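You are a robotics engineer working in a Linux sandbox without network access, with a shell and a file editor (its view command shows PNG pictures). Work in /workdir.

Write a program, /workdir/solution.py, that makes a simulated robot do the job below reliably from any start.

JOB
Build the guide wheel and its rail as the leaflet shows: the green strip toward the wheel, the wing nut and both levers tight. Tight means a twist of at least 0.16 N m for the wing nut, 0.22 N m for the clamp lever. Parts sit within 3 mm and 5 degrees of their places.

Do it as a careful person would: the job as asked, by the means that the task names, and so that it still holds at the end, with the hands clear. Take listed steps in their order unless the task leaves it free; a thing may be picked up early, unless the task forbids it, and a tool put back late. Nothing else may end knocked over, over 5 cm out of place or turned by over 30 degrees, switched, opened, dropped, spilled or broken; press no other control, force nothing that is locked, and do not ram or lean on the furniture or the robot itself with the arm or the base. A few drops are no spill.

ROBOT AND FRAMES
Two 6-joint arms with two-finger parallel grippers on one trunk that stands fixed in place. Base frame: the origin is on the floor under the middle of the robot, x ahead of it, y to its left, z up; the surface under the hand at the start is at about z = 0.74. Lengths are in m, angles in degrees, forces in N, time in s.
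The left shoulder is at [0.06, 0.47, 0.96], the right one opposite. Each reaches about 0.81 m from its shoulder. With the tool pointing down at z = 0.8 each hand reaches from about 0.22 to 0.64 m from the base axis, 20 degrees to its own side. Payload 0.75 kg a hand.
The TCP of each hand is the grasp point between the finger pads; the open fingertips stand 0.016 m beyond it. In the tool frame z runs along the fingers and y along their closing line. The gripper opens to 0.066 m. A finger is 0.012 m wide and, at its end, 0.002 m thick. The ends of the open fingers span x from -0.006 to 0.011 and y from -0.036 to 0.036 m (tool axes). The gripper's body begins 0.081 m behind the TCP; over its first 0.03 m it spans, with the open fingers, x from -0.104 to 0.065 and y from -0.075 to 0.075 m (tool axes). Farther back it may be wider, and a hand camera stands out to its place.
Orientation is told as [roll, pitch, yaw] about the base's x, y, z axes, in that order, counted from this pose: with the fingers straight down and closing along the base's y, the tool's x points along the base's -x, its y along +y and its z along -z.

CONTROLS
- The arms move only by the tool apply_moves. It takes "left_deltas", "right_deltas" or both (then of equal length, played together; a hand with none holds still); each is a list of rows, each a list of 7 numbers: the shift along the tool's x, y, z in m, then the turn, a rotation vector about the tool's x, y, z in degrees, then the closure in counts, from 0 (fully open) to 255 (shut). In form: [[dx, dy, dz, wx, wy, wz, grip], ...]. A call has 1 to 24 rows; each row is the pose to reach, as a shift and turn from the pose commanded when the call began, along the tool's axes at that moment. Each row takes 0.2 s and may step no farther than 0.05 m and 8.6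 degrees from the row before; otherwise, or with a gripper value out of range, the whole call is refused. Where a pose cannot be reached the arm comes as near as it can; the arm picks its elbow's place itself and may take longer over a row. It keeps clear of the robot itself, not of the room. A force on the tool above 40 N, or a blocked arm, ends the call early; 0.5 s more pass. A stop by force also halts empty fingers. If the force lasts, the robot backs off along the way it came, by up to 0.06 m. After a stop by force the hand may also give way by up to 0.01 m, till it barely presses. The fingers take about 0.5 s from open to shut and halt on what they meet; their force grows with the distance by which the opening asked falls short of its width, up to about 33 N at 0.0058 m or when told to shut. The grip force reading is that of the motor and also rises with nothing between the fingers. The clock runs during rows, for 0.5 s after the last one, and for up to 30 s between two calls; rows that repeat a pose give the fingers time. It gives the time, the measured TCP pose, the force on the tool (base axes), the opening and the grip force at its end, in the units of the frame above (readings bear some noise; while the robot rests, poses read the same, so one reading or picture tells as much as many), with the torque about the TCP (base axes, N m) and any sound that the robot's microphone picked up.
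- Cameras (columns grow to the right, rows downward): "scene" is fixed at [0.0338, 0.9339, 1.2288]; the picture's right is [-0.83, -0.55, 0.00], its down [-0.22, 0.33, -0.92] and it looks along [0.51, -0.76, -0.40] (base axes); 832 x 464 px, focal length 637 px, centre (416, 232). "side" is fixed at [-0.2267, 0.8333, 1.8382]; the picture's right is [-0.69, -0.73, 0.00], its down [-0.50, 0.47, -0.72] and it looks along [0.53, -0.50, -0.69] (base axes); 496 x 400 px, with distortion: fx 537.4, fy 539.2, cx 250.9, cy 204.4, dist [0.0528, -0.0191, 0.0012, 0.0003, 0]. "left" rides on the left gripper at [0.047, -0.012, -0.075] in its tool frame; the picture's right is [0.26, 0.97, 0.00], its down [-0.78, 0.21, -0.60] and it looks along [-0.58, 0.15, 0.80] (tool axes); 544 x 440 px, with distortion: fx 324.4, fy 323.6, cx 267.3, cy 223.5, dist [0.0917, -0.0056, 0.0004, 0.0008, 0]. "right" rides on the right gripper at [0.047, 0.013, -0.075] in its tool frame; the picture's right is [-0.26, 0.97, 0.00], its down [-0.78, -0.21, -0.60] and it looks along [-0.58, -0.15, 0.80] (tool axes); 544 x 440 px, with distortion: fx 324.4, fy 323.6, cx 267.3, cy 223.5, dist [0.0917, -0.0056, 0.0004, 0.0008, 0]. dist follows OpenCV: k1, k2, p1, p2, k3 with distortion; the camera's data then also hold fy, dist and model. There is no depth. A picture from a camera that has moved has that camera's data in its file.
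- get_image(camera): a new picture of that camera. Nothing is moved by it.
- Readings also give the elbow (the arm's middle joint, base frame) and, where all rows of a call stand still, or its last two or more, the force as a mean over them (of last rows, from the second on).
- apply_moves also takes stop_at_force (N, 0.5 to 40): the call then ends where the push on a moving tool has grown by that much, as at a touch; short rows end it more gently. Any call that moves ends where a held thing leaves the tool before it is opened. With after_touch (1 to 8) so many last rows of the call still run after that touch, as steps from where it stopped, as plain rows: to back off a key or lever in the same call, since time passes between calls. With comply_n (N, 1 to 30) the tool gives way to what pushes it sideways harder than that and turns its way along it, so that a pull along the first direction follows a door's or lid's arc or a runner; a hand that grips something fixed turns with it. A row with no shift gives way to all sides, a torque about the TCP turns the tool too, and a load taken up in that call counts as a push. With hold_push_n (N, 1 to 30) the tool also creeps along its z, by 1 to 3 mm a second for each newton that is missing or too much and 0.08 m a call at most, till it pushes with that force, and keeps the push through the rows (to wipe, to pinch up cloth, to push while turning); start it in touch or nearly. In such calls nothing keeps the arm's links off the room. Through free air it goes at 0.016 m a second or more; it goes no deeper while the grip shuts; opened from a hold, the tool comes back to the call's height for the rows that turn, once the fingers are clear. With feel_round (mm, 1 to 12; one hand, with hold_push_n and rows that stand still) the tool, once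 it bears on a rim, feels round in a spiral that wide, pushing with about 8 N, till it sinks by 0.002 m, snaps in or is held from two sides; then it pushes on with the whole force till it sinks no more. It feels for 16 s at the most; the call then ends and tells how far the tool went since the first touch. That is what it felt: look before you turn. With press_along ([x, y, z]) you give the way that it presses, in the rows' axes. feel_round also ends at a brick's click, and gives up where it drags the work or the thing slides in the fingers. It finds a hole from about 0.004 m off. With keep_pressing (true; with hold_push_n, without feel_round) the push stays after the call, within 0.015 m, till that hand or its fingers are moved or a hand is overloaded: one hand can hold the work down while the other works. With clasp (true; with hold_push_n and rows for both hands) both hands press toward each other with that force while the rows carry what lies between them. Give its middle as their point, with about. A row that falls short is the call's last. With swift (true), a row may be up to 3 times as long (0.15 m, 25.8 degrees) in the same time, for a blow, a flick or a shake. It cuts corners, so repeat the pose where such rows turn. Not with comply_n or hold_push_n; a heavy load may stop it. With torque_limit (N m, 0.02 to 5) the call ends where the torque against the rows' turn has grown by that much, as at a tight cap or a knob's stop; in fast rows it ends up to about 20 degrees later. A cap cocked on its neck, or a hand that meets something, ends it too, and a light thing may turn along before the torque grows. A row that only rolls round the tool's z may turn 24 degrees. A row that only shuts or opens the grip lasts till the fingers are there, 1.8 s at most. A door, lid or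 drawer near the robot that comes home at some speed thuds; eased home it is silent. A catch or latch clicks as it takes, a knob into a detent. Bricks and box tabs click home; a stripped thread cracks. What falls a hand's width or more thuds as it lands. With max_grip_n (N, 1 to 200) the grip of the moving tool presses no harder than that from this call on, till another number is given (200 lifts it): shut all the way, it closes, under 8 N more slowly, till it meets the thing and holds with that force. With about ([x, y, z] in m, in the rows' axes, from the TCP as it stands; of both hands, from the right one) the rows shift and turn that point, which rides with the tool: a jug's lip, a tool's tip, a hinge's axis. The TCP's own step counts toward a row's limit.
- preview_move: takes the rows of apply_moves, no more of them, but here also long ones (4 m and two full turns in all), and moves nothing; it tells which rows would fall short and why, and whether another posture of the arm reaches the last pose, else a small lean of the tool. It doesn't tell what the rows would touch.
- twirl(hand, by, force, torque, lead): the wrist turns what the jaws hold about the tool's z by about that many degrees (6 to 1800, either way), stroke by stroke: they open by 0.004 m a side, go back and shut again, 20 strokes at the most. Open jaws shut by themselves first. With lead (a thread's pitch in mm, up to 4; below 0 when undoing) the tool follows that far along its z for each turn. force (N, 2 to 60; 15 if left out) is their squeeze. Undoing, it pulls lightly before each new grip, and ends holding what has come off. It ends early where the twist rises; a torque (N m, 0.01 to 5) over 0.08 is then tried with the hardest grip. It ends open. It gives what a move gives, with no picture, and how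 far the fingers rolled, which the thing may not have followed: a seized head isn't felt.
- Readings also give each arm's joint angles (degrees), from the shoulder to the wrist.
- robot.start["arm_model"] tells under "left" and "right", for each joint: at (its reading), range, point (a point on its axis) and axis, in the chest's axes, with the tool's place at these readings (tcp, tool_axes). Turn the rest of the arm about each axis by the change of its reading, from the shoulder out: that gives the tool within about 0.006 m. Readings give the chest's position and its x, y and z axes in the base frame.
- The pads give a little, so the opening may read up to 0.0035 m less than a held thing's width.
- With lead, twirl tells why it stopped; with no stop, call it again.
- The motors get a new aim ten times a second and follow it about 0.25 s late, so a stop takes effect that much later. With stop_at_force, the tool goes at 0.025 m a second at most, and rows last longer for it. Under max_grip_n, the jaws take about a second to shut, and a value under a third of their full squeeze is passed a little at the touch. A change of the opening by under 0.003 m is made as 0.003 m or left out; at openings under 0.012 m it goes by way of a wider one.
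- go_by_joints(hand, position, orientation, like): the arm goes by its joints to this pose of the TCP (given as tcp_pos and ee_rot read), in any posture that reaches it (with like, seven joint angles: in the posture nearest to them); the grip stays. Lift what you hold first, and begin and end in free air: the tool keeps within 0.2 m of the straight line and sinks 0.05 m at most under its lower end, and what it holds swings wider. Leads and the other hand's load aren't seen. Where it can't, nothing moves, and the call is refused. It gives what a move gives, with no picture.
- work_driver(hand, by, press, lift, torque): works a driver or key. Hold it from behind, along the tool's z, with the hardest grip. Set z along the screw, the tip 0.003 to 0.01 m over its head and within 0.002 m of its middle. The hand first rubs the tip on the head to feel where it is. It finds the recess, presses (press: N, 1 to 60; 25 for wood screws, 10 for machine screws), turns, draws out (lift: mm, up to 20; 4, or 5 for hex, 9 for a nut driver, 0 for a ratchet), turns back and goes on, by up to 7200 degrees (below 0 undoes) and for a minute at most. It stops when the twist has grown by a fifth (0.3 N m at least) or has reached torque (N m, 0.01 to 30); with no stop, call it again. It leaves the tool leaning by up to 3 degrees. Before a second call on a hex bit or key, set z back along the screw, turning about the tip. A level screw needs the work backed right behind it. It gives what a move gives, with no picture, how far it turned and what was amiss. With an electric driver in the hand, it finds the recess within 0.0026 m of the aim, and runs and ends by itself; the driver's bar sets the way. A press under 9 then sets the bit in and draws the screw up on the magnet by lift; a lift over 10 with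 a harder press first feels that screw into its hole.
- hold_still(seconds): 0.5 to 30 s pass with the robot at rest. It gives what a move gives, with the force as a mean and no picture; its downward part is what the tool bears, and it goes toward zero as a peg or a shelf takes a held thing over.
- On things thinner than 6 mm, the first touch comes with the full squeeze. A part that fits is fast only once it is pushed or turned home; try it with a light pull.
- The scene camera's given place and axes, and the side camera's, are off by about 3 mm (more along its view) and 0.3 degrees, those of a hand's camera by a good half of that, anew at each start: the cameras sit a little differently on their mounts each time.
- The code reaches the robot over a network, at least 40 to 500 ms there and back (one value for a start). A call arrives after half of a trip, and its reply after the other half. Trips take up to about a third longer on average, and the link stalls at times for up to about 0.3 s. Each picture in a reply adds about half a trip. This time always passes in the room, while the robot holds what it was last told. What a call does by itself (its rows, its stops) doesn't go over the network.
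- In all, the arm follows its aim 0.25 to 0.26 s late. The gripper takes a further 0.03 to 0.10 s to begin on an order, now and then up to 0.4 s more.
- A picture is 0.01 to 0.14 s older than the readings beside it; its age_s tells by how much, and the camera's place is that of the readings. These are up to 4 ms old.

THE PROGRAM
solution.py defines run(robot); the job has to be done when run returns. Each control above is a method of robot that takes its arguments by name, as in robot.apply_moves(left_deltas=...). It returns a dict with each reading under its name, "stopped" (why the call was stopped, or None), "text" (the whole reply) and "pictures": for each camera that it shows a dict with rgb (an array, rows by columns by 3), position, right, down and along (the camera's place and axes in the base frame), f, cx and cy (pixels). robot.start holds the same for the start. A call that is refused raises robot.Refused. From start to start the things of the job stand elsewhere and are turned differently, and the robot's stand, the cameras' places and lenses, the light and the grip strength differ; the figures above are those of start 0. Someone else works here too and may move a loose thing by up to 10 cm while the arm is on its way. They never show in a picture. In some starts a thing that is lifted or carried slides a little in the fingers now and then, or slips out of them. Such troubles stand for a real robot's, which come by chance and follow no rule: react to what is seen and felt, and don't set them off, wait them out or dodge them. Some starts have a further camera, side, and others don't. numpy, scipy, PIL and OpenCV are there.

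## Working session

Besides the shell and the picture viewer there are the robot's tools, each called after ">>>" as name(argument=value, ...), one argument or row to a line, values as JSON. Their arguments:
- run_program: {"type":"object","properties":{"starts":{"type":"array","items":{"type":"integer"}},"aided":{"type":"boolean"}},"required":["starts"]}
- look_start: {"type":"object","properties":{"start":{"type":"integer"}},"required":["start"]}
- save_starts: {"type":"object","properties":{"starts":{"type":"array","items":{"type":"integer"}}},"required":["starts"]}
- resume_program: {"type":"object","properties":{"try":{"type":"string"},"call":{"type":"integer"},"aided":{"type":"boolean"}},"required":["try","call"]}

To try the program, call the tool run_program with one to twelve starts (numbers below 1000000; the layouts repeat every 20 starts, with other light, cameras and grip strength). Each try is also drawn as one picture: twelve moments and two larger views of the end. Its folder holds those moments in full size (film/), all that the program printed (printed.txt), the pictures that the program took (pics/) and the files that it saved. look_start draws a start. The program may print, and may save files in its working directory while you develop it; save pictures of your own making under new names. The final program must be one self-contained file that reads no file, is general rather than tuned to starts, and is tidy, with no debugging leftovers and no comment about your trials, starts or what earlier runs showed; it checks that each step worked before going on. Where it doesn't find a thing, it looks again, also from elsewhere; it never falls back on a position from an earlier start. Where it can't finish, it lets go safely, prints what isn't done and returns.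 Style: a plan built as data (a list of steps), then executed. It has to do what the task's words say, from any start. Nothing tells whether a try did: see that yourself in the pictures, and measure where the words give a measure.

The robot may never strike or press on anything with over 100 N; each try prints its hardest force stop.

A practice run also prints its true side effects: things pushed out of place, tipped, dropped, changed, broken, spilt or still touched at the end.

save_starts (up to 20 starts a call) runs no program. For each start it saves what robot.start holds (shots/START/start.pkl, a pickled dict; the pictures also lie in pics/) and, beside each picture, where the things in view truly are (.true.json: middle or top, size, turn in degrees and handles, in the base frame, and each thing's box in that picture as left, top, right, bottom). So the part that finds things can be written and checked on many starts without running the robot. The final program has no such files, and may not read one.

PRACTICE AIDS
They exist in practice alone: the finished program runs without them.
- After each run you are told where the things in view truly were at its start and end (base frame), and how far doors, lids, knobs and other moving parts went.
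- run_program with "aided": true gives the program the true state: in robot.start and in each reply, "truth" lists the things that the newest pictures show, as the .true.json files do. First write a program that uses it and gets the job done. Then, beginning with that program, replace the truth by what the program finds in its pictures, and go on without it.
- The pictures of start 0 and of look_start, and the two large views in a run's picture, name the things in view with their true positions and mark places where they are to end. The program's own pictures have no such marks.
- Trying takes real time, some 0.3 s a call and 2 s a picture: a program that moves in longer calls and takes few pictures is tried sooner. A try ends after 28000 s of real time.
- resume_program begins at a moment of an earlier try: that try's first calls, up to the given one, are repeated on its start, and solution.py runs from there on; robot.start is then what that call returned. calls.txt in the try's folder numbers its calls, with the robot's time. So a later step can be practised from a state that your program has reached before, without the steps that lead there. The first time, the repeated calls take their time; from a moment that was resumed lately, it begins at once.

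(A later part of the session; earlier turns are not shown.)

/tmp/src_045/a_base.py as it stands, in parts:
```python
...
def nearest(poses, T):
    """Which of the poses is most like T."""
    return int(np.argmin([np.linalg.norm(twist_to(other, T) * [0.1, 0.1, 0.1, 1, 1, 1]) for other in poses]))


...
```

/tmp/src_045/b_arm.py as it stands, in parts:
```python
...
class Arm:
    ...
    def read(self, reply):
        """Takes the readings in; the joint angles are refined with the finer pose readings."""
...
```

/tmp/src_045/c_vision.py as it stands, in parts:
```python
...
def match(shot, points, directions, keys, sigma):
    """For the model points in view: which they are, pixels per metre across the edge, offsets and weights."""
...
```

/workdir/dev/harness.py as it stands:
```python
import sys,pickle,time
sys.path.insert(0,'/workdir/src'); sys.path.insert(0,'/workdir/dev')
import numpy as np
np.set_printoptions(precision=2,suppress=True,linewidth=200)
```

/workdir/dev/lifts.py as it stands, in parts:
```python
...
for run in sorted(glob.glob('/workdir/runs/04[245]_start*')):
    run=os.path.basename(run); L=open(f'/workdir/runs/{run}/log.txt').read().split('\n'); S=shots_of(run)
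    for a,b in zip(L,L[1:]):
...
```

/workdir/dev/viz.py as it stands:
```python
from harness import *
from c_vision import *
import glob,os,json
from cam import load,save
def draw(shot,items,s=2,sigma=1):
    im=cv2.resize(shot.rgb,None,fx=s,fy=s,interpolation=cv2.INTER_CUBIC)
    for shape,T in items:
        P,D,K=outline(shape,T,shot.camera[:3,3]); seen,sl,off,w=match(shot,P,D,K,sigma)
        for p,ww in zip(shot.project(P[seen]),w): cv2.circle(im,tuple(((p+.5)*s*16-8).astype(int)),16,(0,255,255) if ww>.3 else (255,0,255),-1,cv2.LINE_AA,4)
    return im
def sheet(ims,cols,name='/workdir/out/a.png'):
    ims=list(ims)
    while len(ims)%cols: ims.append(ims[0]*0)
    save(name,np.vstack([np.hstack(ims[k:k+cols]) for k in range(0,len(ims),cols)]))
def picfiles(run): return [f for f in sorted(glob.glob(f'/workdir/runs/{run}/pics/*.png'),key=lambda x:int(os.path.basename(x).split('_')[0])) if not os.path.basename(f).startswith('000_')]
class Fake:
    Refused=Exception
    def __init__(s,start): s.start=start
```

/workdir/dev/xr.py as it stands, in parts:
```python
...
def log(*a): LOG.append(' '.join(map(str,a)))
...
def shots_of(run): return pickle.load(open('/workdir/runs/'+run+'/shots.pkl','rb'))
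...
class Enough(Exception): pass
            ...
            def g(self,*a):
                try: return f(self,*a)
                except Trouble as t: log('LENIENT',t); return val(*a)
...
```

View /workdir/out/a.png

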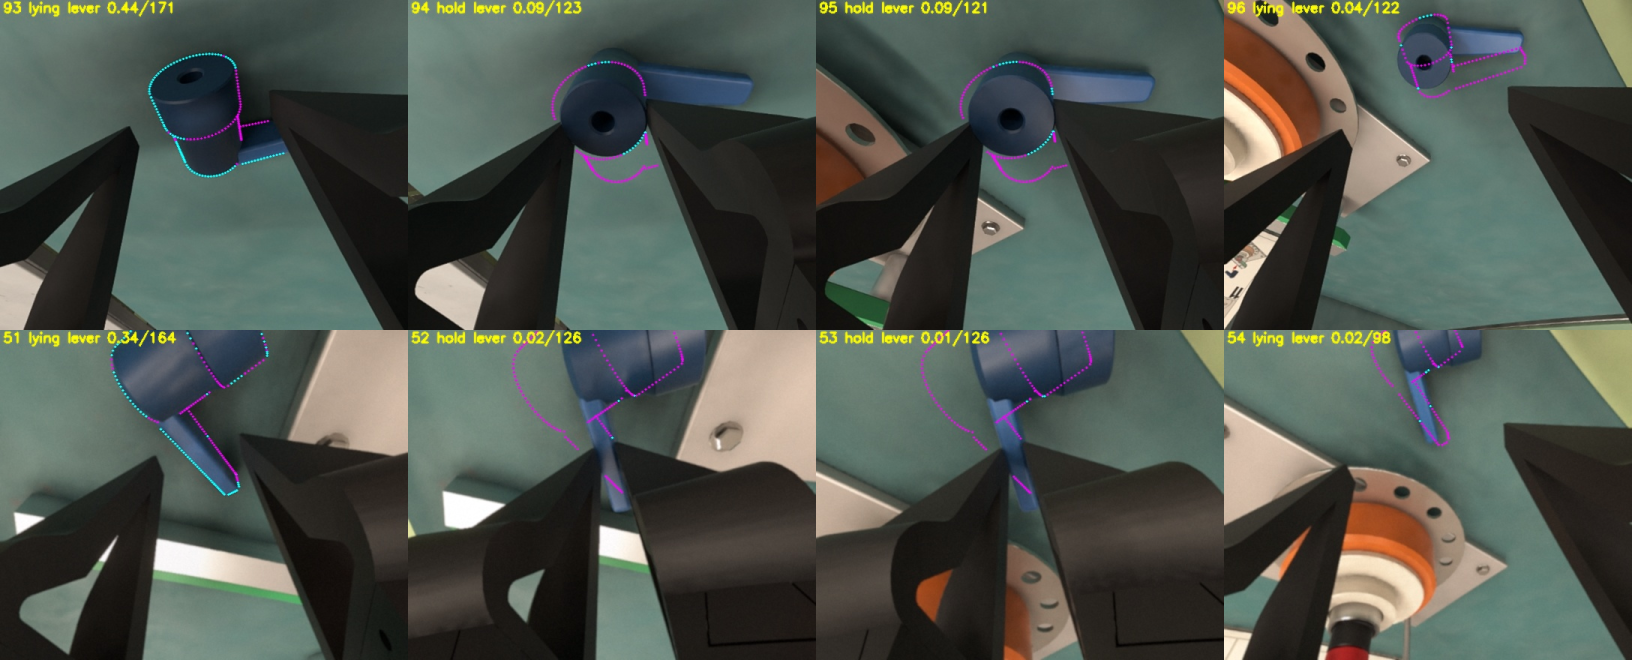

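```bash
cd /workdir/dev; python3 - <<'E'
from xr import *
import re
def which(kind,held):
    H=np.array([g.hold for g in GRASPS[kind]]); i=nearest(H,inv(held)); g=GRASPS[kind][i]; T=inv(held)
    return 'pad',(put(T,PAD)*1e3).round(),'y',T[:3,1].round(2),'z',T[:3,2].round(2),g.family,round(g.width*1e3,1)
for run in sorted(glob.glob('/workdir/runs/04[25]_start*')):
    run=os.path.basename(run); S=shots_of(run); L=open(f'/workdir/runs/{run}/log.txt').read().split('\n')
    for a,b in zip(L,L[1:]):
        n=re.match(r'\s+see \d+ s(\d+) hold lever (\S+) (\[.*?\]) (\[.*?\])',b)
        if n and a.startswith('lift'):
            d=S[int(n[1])]; r=np.linalg.norm(np.array(n[3][1:-1].split(),float))
            print(run[4:],n[2],'rot %.0f'%r,'w%.1f'%(d['opening']*1e3),*which('lever',d['held'])) if r>3 or float(n[2][:4])<.3 else None
E
for r in 22 27 37; do ./st 045_start$r 8 0 100 "see.*post|TROUBLE"|head -3; done; for r in 26 30; do ./st 045_start$r 14 0 300 "see.*rail rail|TROUBLE"; done; ./st 045_start34 4 0 22 "jaws|lift|settle|see|TROUBLE"
```

```text
start12 0.36/134 rot 4 w30.9 pad [-0. -2. 10.] y [ 1.   -0.01  0.01] z [-0.   -0.86 -0.51] (10, 60, 0, -90) 31.6
start3 0.38/122 rot 13 w31.1 pad [0. 1. 9.] y [ 1.   -0.01  0.  ] z [-0.   -0.86 -0.5 ] (10, 60, 0, -90) 31.6
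start5 0.09/196 rot 22 w42.7 pad [-0.  0. 21.] y [ 0.34  0.   -0.94] z [ 0.25 -0.97  0.09] False 9.0
start9 0.11/186 rot 19 w43.1 pad [-1. -1. 21.] y [ 0.34 -0.01 -0.94] z [ 0.16 -0.99  0.06] False 9.0
start20 0.41/118 rot 17 w31.0 pad [0. 1. 9.] y [ 1.   -0.01  0.  ] z [-0.01 -0.86 -0.51] (10, 60, 0, -90) 31.6
start22 0.42/131 rot 3 w30.9 pad [ 0. -3. 12.] y [ 1.  0. -0.] z [ 0.   -0.86 -0.5 ] False 30.0
start26 0.09/123 rot 15 w30.9 pad [-0.  0. 19.] y [ 1. -0.  0.] z [-0.   -0.98  0.18] False 30.0
start33 0.02/126 rot 1 w7.9 pad [32.  5. 38.] y [ 0.34  0.   -0.94] z [ 0.16 -0.98  0.06] False 9.0
start35 0.70/145 rot 4 w31.1 pad [ 1.  8. 13.] y [ 0.98 -0.01  0.18] z [-0.15 -0.57  0.81] False 32.5
start37 0.52/126 rot 11 w31.1 pad [-0.  0.  9.] y [ 1.  0. -0.] z [ 0.   -0.86 -0.5 ] (10, 60, 0, -90) 31.6
 see 34 s79 post spacer 0.30/62 [0. 0. -3.9] [-0.5 -0.4 -0.3] at [424.4 39.8 844.8] yaw -4
TROUBLE n468 put the spacer on the axle the spacer is not seen on its post < check_post:55 thread:251 attempt:74
 see 35 s80 post spacer 0.36/56 [0. 0. -0.1] [-0.1 -0.2 -0.4] at [424.8 39.9 844.7] yaw -0
 see 29 s72 post spacer 0.29/64 [-0. 0. -3.7] [-0.5 -0.5 0.3] at [428.9 43.8 843.3] yaw 46
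TROUBLE n423 put the spacer on the axle the spacer is not seen on its post < check_post:55 thread:251 attempt:74
 see 30 s73 post spacer 0.37/51 [0. 0. 0.1] [-0.4 -0.6 -0.2] at [428.9 43.6 842.8] yaw 50
 see 38 s87 post spacer 0.29/63 [-0. 0. -1.] [0.4 0.8 0.2] at [481.7 35.7 843.2] yaw -101
TROUBLE n528 put the spacer on the axle the spacer is not seen on its post < check_post:55 thread:251 attempt:74
 see 39 s88 post spacer 0.35/55 [-0. 0. 1.8] [0.6 0.6 0.3] at [481.9 35.6 843.3] yaw -98
 see 88 s146 rail rail 0.88/345 [0.1 0.4 -0.1] [0.4 0.9 0.7] at [534. -11.7 792.] yaw 90
 see 89 s147 rail rail 0.74/350 [-0.6 -0. 0.] [0.4 -1.8 2.9] at [533.9 -14.3 794.2] yaw 90
TROUBLE n931 put the rail on the studs the rail does not lie on its sleeves < check_rail:112 fit_rail:128 attempt:74
 see 90 s148 rail rail 0.84/122 [-0.1 -0.1 -0.1] [0.7 0.2 0.3] at [534.3 -12.3 791.7] yaw 90
 see 91 s149 rail rail 0.76/124 [0.1 -0. -0.] [0.3 0.5 0.8] at [533.9 -12.1 792.2] yaw 90
TROUBLE n970 start the left lever the lever is not seen well in the fingers < check_hold:38 take:101 shift:131 fetch:185 start_thread:30
TROUBLE n983 start the left lever the lever is not where it was < check_lying:24 lay:128 put_down:22 free_hands:36 recover:57
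 see 86 s142 rail rail 0.82/343 [0.5 -0.1 -0.1] [0.3 2.3 1.7] at [583.2 -3.6 792.8] yaw 90
 see 87 s143 rail rail 0.80/345 [-0.8 0.1 -0.] [0.4 -1.4 3.1] at [583.3 -7.3 794.2] yaw 90
TROUBLE n1003 put the rail on the studs the rail does not lie on its sleeves < check_rail:112 fit_rail:128 attempt:74
 see 88 s144 rail rail 0.84/119 [-0.2 -0.4 -0.1] [0.6 0.7 -0.2] at [583.5 -5.2 790.9] yaw 90
 see 89 s145 rail rail 0.83/113 [-0.1 0.1 -0.] [0.3 0.8 0.6] at [583.2 -5. 791.7] yaw 90
 see 5 s42 lying disc 0.74/214 [-0.1 -0.1 1.1] [-0.1 -0. 0.3] at [403.9 338.6 739.7] yaw 1
jaws l n229 t282 tcp [385.5 331.5 853.7] err [-0.1 -0.4 -0.8] [-0. 0.2 -0.2] F [1.2, -1.0, 4.1] w581 
 see 6 s43 lying disc 0.71/260 [-0.1 0. -0.7] [0. 0.4 -0.1] at [403.9 339. 739.6] yaw 0
settle l n234 t288 tcp [405.1 339.7 784.3] err [0.4 0.2 0.] [0. 0.2 0.] F [1.0, -1.5, 4.8] w581 
jaws l n235 t289 tcp [404.5 339.8 783.7] err [-0.3 0.3 -0.6] [-0.1 -0. 0.1] F [-2.4, 1.0, 4.6] w317 
lift l n236 t290 tcp [408. 338.2 819.] err [3.5 -1.6 4.7] [-0.3 -0.7 -0.1] F [0.6, 0.5, -8.5] w216 part [407.9 337.7 35.]
TROUBLE n238 put the disc on the axle the disc has slipped out < check_hold:31 take:101 fetch:182 thread:245 attempt:74
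jaws l n240 t294 tcp [408.9 338.4 820.1] err [-0.2 0. -0.1] [-0. 0.1 0.1] F [-2.6, 2.6, 0.2] w418 part [408.7 337.9 36.1]
jaws l n242 t298 tcp [391.1 331.1 893.3] err [1.9 -0.5 3.] [-0.3 -0.9 -0.] F [-1.0, 1.0, -0.6] w66 
```

```bash
cd /workdir/dev; grep -h TROUBLE ../runs/045_start{20,31,35}/log.txt | cut -c1-220; grep -h -o "passed its limit at [0-9]* N" ../runs/045_start{20,35}/log.txt | sort | uniq -c; n=$(grep -n "n1157 " ../runs/045_start20/log.txt | cut -d: -f1); ./lg 045_start20 $((n-10)),$((n+8)) | cut -c1-170; n=$(grep -n "n1767 " ../runs/045_start35/log.txt | cut -d: -f1); ./lg 045_start35 $((n-22)),$((n+26)) | cut -c1-170 | grep -v -E "^(go|jaws)"
```

```text
TROUBLE n1161 tighten the left lever the left arm cannot reach a pose < joints_for:98 commands:168 send:259 play:268 play:184
TROUBLE n1217 tighten the left lever the left arm cannot reach a pose < joints_for:98 commands:168 send:259 play:268 play:184
TROUBLE n1304 start the right lever the lever has slid too far in the fingers < check_hold:42 take:101 fetch:182 start_thread:30 attempt:74
TROUBLE n205 put the bush on the axle the bush is not where it was < check_lying:24 come_to:69 take:97 fetch:182 thread:245
TROUBLE n530 start the wing nut on the axle stopped in row 4 (left hand): the held thing left the tool; the commanded pose is now the measured one < move:255 send:263 play:268 bring:193 start_thread:45
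TROUBLE n959 start the left lever the lever has slid too far in the fingers < check_hold:42 check_holds:197 check_holds:84 enter:210 start_thread:35
TROUBLE n1078 start the left lever a part does not go onto its post < enter:219 start_thread:35 attempt:74
TROUBLE n883 make way for the rail the fingers do not get round the lever < come_to:73 take:97 shift:131 lay_aside:145 clear_way:161
TROUBLE n1049 put the rail on the studs the rail is not where it was < check_lying:24 come_to:69 take:97 shift:131 ready_rail:60
TROUBLE n1135 put the rail on the studs stopped in row 4 (left hand): the held thing left the tool; the commanded pose is now the measured one < move:255 send:263 play:268 take_rail:78 fit_rail:124
      5 passed its limit at 40 N
      2 passed its limit at 48 N
      1 passed its limit at 49 N
      1 passed its limit at 56 N
crank n1147 aim 135 at 141 r 42/46 lean 15 d 10 z -0.5 twist 0.12 [-19.5 8.6 -0.4]
crank n1148 aim 115 at 119 r 43/46 lean 15 d 10 z -1.5 twist 0.11 [-20.9 8.7 -0.6]
crank n1149 aim 95 at 95 r 43/46 lean 18 d 10 z -1.0 twist -0.00 [-20.8 8.8 0.4]
crank n1150 aim 75 at 72 r 46/46 lean 21 d 10 z -0.6 twist -0.10 [-23.5 11.1 -0.9]
crank n1151 aim 55 at 58 r 49/46 lean 27 d 10 z -2.0 twist 0.09 [27.7 -13. -2.7]
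crank n1152 aim 35 at 42 r 48/43 lean 27 d 10 z 0.2 twist 0.13 [-20.4 11.5 -0.7]
crank n1153 aim 15 at 21 r 49/46 lean 30 d 10 z -0.1 twist 0.10 [27.6 -13. -2.7]
crank n1154 aim -5 at 3 r 49/46 lean 30 d 10 z 3.4 twist 0.11 [-18.1 11.7 2.6]
crank n1155 aim -25 at -16 r 46/46 lean 30 d 10 z 3.5 twist 0.14 [26.3 -14.5 -0.7]
crank n1156 aim -45 at -34 r 43/46 lean 27 d 10 z 2.6 twist 0.18 [-19.4 14.2 1.5]
crank_round l n1157 t1815 tcp [660.6 123.5 911.1] err [4.2 -2.8 51.] [-1.8 -3. 0.] F [-7.7, 5.2, 6.9] w 0.0 STOP stopped in row 3 (left hand): the force on the tool passe
go relax l n1158 [-31. 62. -71. 1. 64. -5.] [0.67 0.11 0.94] |F| 16 
go inch l n1159 [-31. 64. -70. 1. 63. -5.] [0.67 0.11 0.93] |F| 9 
go inch l n1160 [-31. 65. -68. 1. 62. -5.] [0.67 0.11 0.9] |F| 16 
go inch l n1161 [-31. 65. -67. 1. 61. -5.] [0.66 0.12 0.87] |F| 6 
TROUBLE n1161 tighten the left lever the left arm cannot reach a pose < joints_for:98 commands:168 send:259 play:268 play:184
free_hands l n1162 t1821 tcp [646.9 131.6 893.3] err [1.6 -0.5 -1.3] [0.1 0.3 0.] F [27.2, -16.5, -0.3] w 0.0 
jaws l n1163 t1823 tcp [646.6 132.3 894.1] err [1.3 0.1 -0.6] [-0. 0. 0.1] F [5.3, -3.6, -4.0] w 0.0659 
go travel l n1164 [-31. 57. -56. 1. 58. -5.] [0.65 0.12 0.94] |F| 24 
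crank_round r n1744 t2921 tcp [551.6 -71.7 854.] err [6.1 -16.2 1.4] [-1.4 1.3 -0.7] F [0.4, 0.6, 0.7] w 0.0 STOP stopped in row 1 (right hand): the force on the tool pas
crank n1745 aim 117 at 136 r 35/46 lean 16 d 10 z 0.5 twist 0.65 [-13.4 -10.5 -2.8]
crank_round r n1746 t2924 tcp [540.7 -78.5 852.6] err [0. 0.1 -2.6] [-0.3 0.4 0.1] F [20.0, 16.8, -2.9] w 0.0 
crank_round r n1747 t2925 tcp [539.4 -79.5 879.] err [-1.4 -1.1 -3.5] [-0. 0.1 -0.] F [3.2, 2.1, -6.6] w 0.0 
 see 122 s215 post lever 0.64/101 [-0. 0. 14.6] [-0.3 0.1 -2.3] sd [0.21 0.18 0.36] at [584.9 -77. 807.8] yaw 143
crank_round r n1755 t2941 tcp [541.6 -86. 872.8] err [-0.3 0.4 -0.] [0.1 -0.4 0.2] F [2.8, 1.6, 4.4] w 0.0 
crank_round r n1756 t2943 tcp [541.4 -85.8 861.4] err [-0.5 0.6 0.5] [-0.1 -0.1 0.2] F [1.8, 1.8, 4.0] w 0.0 
crank_round r n1757 t2944 tcp [541.1 -86.2 852.] err [-0.8 0.1 -0.9] [-0.2 -0. 0.2] F [3.5, 2.5, 3.2] w 0.0 
crank n1758 aim 136 at 136 r 45/46 lean 15 d 10 z -0.1 twist 0.00 [-16.2 -13.5 -0.2]
crank_round r n1759 t2947 tcp [547.2 -66.7 853.2] err [1.5 -11.5 0.5] [-1.5 1.2 -0.2] F [0.2, 0.1, 0.4] w 0.0 STOP stopped in row 2 (right hand): the force on the tool pa
crank n1762 aim 116 at 130 r 41/46 lean 15 d 10 z -3.7 twist 0.30 [-26.3 -26. 5.7]
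crank n1763 aim 111 at 127 r 41/46 lean 17 d 10 z -4.1 twist 0.37 [11.6 8.3 4.]
crank n1764 aim 106 at 123 r 40/46 lean 18 d 10 z -4.1 twist 0.41 [2.4 -0.9 1.]
crank n1765 aim 101 at 119 r 39/46 lean 20 d 10 z -4.5 twist 0.46 [6.6 3. 7.1]
crank n1766 aim 96 at 116 r 38/46 lean 21 d 10 z -4.7 twist 0.53 [-0.8 -2.1 9.]
crank_round r n1767 t2957 tcp [552.1 -58. 848.2] err [-5.6 -17.7 -4.6] [-2.7 3.1 -1.6] F [1.8, 2.5, 2.3] w 0.0 STOP stopped in row 1 (right hand): the force on the tool p
crank n1768 aim 91 at 115 r 39/46 lean 22 d 10 z -4.8 twist 0.65 [-6.3 -3.3 -1.9]
crank_round r n1769 t2959 tcp [543.4 -63.3 851.4] err [1.1 -0.9 -1.6] [-0.2 0.2 -0.1] F [18.5, 15.5, -2.4] w 0.0 
crank_round r n1770 t2961 tcp [543.1 -63.4 880.] err [-0.3 -0.1 -1.5] [-0.2 0.3 0.3] F [1.3, 1.8, -5.9] w 0.0 
 see 123 s216 post lever 0.63/93 [-0. 0.1 -16.] [-0.2 0.1 0.1] sd [0.31 0.21 0.52] at [585. -77.1 807.9] yaw 127 #11 of [41 34 34 28 33 33 39 38 38 37 42 58]
crank_round r n1779 t2978 tcp [538.9 -72.1 870.8] err [-1.8 1.5 -2.2] [-0.1 -0. 0.3] F [4.2, 3.5, 3.9] w 0.0 
crank_round r n1780 t2980 tcp [540.1 -72.1 864.1] err [-0.7 1.5 3.1] [0.1 -0.2 0.2] F [1.4, 1.9, 5.0] w 0.0 
crank_round r n1781 t2981 tcp [540.3 -73. 853.3] err [-0.5 0.7 0.3] [0.1 -0.2 0.2] F [1.4, 1.9, 4.8] w 0.0 
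crank n1782 aim 120 at 126 r 43/46 lean 15 d 10 z -0.1 twist 0.14 [-14.5 -10.8 1.6]
crank_round r n1783 t2984 tcp [550.6 -56.1 851.7] err [-2.2 -11.3 -1.3] [-1.4 1.8 -0.7] F [-4.8, -3.8, 0.0] w 0.0 STOP stopped in row 2 (right hand): the force on the too
crank n1788 aim 100 at 108 r 46/46 lean 18 d 10 z 1.7 twist 0.31 [-2.6 -2.5 18.5]
crank n1789 aim 95 at 108 r 47/46 lean 20 d 10 z 1.6 twist 0.49 [-15.3 -12.2 20.3]
crank n1790 aim 90 at 104 r 46/46 lean 21 d 10 z 1.5 twist 0.56 [-10.6 -8.2 22.7]
crank_round r n1791 t2993 tcp [551.2 -46.3 854.8] err [-10.5 -8.7 1.8] [-2.3 3.1 -1.] F [2.8, 2.5, 1.7] w 0.0 STOP stopped in row 1 (right hand): the force on the tool pa
crank n1792 aim 85 at 103 r 46/46 lean 23 d 10 z 2.3 twist 0.65 [8.3 6.3 1.1]
crank_round r n1793 t2996 tcp [544.9 -51.8 851.5] err [-1.3 1.7 -1.7] [-0.4 0.2 0.2] F [18.9, 18.3, -3.1] w 0.0 
crank_round r n1794 t2998 tcp [544.7 -52.5 879.9] err [-0.2 -0.8 -1.6] [-0.1 -0. 0.] F [2.6, 1.3, -7.7] w 0.0 
```

```bash
cd /workdir; ls; ls src dev; wc -l src/*; cat dev/xr.py
```

```text
dev
out
pics
runs
shots
solution.py
src
start0
dev:
__pycache__
an1.py
an2.py
axles.pkl
cam.py
cov.py
dims.py
e1.py
ed.py
em1.py
em2.py
em3.py
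em4.py
ev.py
fd0.py
fd1.py
fd2.py
ff.py
ff2.py
fg1.py
fx1.py
fx2.py
fx3.py
fx4.py
fx5.py
harness.py
hb.py
kin.py
lf.py
lg
lib0.py
lib1.py
lifts.py
pics.py
pl1.py
poses0.pkl
poses14.pkl
poses8.pkl
pt.py
pt2.py
pv.py
q.py
q15.py
q39.py
sheet.py
st
sv.py
sv1.py
sv2.py
sv3.py
t1.py
t2.py
top.py
ty.py
vis0.py
viz.py
xp.py
xq.py
xr.py

src:
__pycache__
a_base.py
b_arm.py
c_vision.py
d_calibration.py
e_parts.py
f_room.py
g_planner.py
h_cell.py
i_survey.py
j_handling.py
k_rail.py
l_screws.py
m_job.py
      0 src/__pycache__
    199 src/a_base.py
    277 src/b_arm.py
    204 src/c_vision.py
    130 src/d_calibration.py
     35 src/e_parts.py
    133 src/f_room.py
    200 src/g_planner.py
     96 src/h_cell.py
    167 src/i_survey.py
    253 src/j_handling.py
    137 src/k_rail.py
    142 src/l_screws.py
    112 src/m_job.py
   2085 total
"dev wrapper round the real classes"
from harness import *
import importlib,glob,os,json
TOP=sorted(os.path.basename(f)[:-3] for f in glob.glob('/workdir/src/?_*.py'))[-1]
M=importlib.import_module(TOP); globals().update({k:v for k,v in vars(M).items() if not k.startswith('__')})
from viz import draw,sheet,save
from xp import Counting,truth,layout,viewpoint,VIEWS
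from xq import tguess
PICS=[]; LOG=[]; JOINTS=[0]
def log(*a): LOG.append(' '.join(map(str,a)))
def rep(arm,tag,goal=None):
    r=arm.rig.robot.last; h=arm.side; T=arm.tool; goal=arm.tool_at(arm.aim) if goal is None else goal
    log('%-10s'%tag,h[0],'n%d t%.0f'%(arm.rig.robot.n,r['clock']),'tcp',(T[:3,3]*1e3).round(1),'err',(twist_to(goal,T)[3:]*1e3).round(1),(twist_to(goal,T)[:3]/DEG).round(1),'F',r[h+'_force'],'T',r[h+'_torque'],'w',r[h+'_grip_width'],'STOP '+r['stopped'][:90] if r['stopped'] else '',*sounds(r))
_call=Rig.call
def call(self,control,**k):
    who=sys._getframe(1); names=[]
    while who and len(names)<12: names.append(who.f_code.co_name); who=who.f_back
    tag=next((n for n in names if n not in('play','slide','send','creep','go','bring','order','call','move','leg','climb','glide')),'')
    r=_call(self,control,**k)
    if control=='go_by_joints':
        a=self.arms[k['hand']]; log('go',tag,a.side[0],'n%d'%self.robot.n,(a.q/DEG).round(),np.round(k['position'],3),'|F| %.0f'%np.linalg.norm(a.force),'STOP '+r['stopped'][:90] if r['stopped'] else '',*sounds(r))
    elif control=='apply_moves' and 'feel_round' not in k:
        for a in self.arms.values():
            if a.side+'_deltas' in k:
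                rep(a,tag)
                if a.thing: LOG[-1]+=' part %s'%((a.tool@a.held)[:3,3]*1e3-[0,0,740]).round(1)
    elif control!='get_image' and sounds(r): log('SOUND',control,*sounds(r))
    return r
Rig.call=call
def sounds(r): return ['SOUND '+l[:100] for l in r['text'].split('\n') if 'sound' in l or 'heard' in l]
def note_fit(self,who,shot,thing,guess,fit,fits=()):
    tw=twist_to(guess,fit.pose); im=draw(shot,[(thing.shape,fit.pose)],1)
    cv2.putText(im,'%d %s %s %.2f/%d'%(len(PICS),who,thing.kind,fit.score,fit.count),(4,16),0,.6,(255,255,0),2); PICS.append(im)
    log('   see',len(PICS)-1,'s%d'%(len(SHOTS)-1),who,thing.kind,'%.2f/%d'%(fit.score,fit.count),(tw[:3]/DEG).round(1),(tw[3:]*1e3).round(1),'sd',(np.sqrt(np.diag(fit.covariance))[3:]*1e3).round(2),'at',(fit.pose[:3,3]*1e3).round(1),'yaw %.0f'%(yaw_of(fit.pose)/DEG),
        *(['#%d of'%fits.index(fit),np.round([f.support for f in fits]).astype(int)] if len(fits)>1 and fit is not fits[0] else []))
Cell.note_fit=note_fit
_fit=Surveyor.fit
def fit_(self,shot,thing,guess,*a,**k):
    f=_fit(self,shot,thing,guess,*a,**k); who=sys._getframe(1).f_code.co_name
    if who.startswith('check_') and who not in('check_hold','check_post'): note_fit(self,who[6:],shot,thing,guess,f)
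    return f
Surveyor.fit=fit_
Cell.note_find=lambda self,thing,m,s,T: log('   find',thing.kind,'%.2f*%.2f'%(m,s),(T[:3,3]*1e3).round(),'yaw %.0f'%(yaw_of(T)/DEG))
def note_glance(self,shots,strange):
    log('   glance s%d'%(len(SHOTS)-1),len(shots),'%.2f'%cv2.blur(strange,(5,5)).max())
Cell.note_glance=note_glance
Cell.note_plan=lambda self,p,c,m: log('PLAN',p.kind,p.post,'%.1f'%c,m and (m.arm.side,m.grasp.family,round(m.grasp.width*1e3),m.goal is not None and (m.goal[:3,3]*1e3).round()))
def note_trouble(self,step,t):
    import traceback
    log('TROUBLE n%d'%self.rig.robot.n,step.title,t,'<',*['%s:%d'%(f.name,f.lineno) for f in traceback.extract_tb(t.__traceback__)[::-1][:5]])
Cell.note_trouble=note_trouble
def dump(cols=5):
    open('log.txt','w').write('\n'.join(LOG)+'\n')
    pickle.dump(PICS,open('pics.pkl','wb'))
def checkpoint(cell,name):
    rig=cell.rig; r=rig.robot; rig.call('hold_still',seconds=.5); rig.robot=None
    pickle.dump((r.n,cell),open(name+'.pkl','wb')); rig.robot=r; log('checkpoint',name,r.n)
def restore(robot,path,cls=None):
    n,cell=pickle.load(open('/workdir/runs/'+path+'.pkl','rb')); cell.rig.robot=Counting(robot,n)
    cell.__class__=Fitter; cell.__dict__.setdefault('bound_for',None)
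    for t in cell.room.things+cell.room.missing: t.shape=SHAPES[t.kind]; t.skin=Thing(t.kind).skin
    return cell
def cheat(cell):
    for k,ts in truth(layout()).items():
        for t in ts:
            if k in SHAPES: cell.room.things.append(Thing(k,tguess(cell.calibration,t)))
SHOTS=[]
_look=Cell.look
def look(self,arm):
    sh=_look(self,arm); who=[sys._getframe(i).f_code.co_name for i in (1,2,3,4)]
    SHOTS.append(dict(n=self.rig.robot.n,who=who,side=arm.side,q=arm.q.copy(),opening=arm.opening,camera=sh.camera,tool=arm.tool,lens=(sh.focal,sh.centre,sh.lens),png=cv2.imencode('.png',sh.rgb)[1],
        thing=arm.thing and arm.thing.kind,work=self.in_work and self.in_work.kind,leaflet=self.room.leaflet,held=None if arm.held is None else arm.held.copy(),plate=self.room.plate.copy(),things=[(t.kind,t.pose.copy(),bool(t.place)) for t in self.room.things]))
    return sh
Cell.look=look
def unshot(d):
    f,c,l=d['lens']; sh=Shot(dict(rgb=cv2.imdecode(d['png'],1),f=f[0],fy=f[1],cx=c[0],cy=c[1],dist=l),d['camera']); sh.hide_fingers(d['tool'],d['opening']); sh.d=d; return sh
def shots_of(run): return pickle.load(open('/workdir/runs/'+run+'/shots.pkl','rb'))
_dump=dump
def dump():
    open('log.txt','w').write('\n'.join(LOG)+'\n'); pickle.dump([cv2.imencode('.jpg',p)[1] for p in PICS],open('pics.pkl','wb')); pickle.dump(SHOTS,open('shots.pkl','wb'))

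_feel=Arm.feel_round
def feel(self):
    b=self.tool@self.held; _call=self.rig.call; out=[]
    def call(c,**k):
        r=_call(c,**k)
        if 'feel_round' in k: out.append((r['stopped'],((self.tool@self.held)[:3,3]-b[:3,3])*1e3))
        return r
    self.rig.call=call
    try: _feel(self)
    finally: del self.rig.call
    log('FEEL',self.side,out[0][1].round(1),(out[0][0] or '')[30:90],'then',((self.tool@self.held)[:3,3]-b[:3,3])*1e3)
Arm.feel_round=feel

def note(self,arm,lever,crank,angle,outward,twist):
    LOG.pop(); az=bearing(arm,lever.pose[:3,3]); tip=put(arm.tool,fingertip(crank))
    log('crank n%d aim %4.0f at %4.0f r %.0f/%.0f lean %.0f d %.0f z %.1f twist %.2f'%(arm.rig.robot.n,wrap(angle-az)/DEG,wrap(np.arctan2(outward[1],outward[0])-az)/DEG,np.linalg.norm(outward)*1e3,crank.radius*1e3,crank.lean/DEG,crank.depth*1e3,(tip[2]-lever.pose[2,3]-HANDLE_HEIGHT)*1e3,twist),arm.force)
Fitter.note=note
_cp=Calibration.check_plate
def cp(self,arm,shot,others=()):
    f=_cp(self,arm,shot,others); log('   plate',arm.side,'%.2f/%d'%(f.score,f.count),(self.plate[:3,3]*1e3).round(1),'%.2f'%(yaw_of(self.plate)/DEG)); return f
Calibration.check_plate=cp

class Enough(Exception): pass
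def job(robot,resume=None,last=99,troubles=99,lenient=False):
    "whole plan with a checkpoint after each step; resume='RUN/sNN' goes on after that step"
    import traceback
    count=[0]
    def nt(self,step,t):
        note_trouble(self,step,t); count[0]+=1
        if count[0]>=troubles: raise Enough()
    Cell.note_trouble=nt
    if lenient:
        def soft(name,val):
            f=getattr(Fitter,name)
            def g(self,*a):
                try: return f(self,*a)
                except Trouble as t: log('LENIENT',t); return val(*a)
            setattr(Fitter,name,g)
        soft('check_post',lambda arm,thing,place,heights: heights[0]); soft('check_rail',lambda *a: None)
    try:
        cell=restore(robot,resume) if resume else Fitter(Counting(robot)); t0=time.time()
        for i,step in enumerate(PLAN):
            if resume and i<=int(resume[-2:]) or i>last: continue
            log('STEP',i,step.title,'cpu %.0f'%time.process_time())
            if not cell.attempt(step): cell.attempt(PLAN[-1]); print('NOT DONE from',i,step.title); break
            checkpoint(cell,'s%02d'%i)
        else: print('done')
    except Enough: print('enough at step',i)
    except Exception: print(traceback.format_exc()[-900:]); log(traceback.format_exc())
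    finally: dump()wc: src/__pycache__: Is a directory
```

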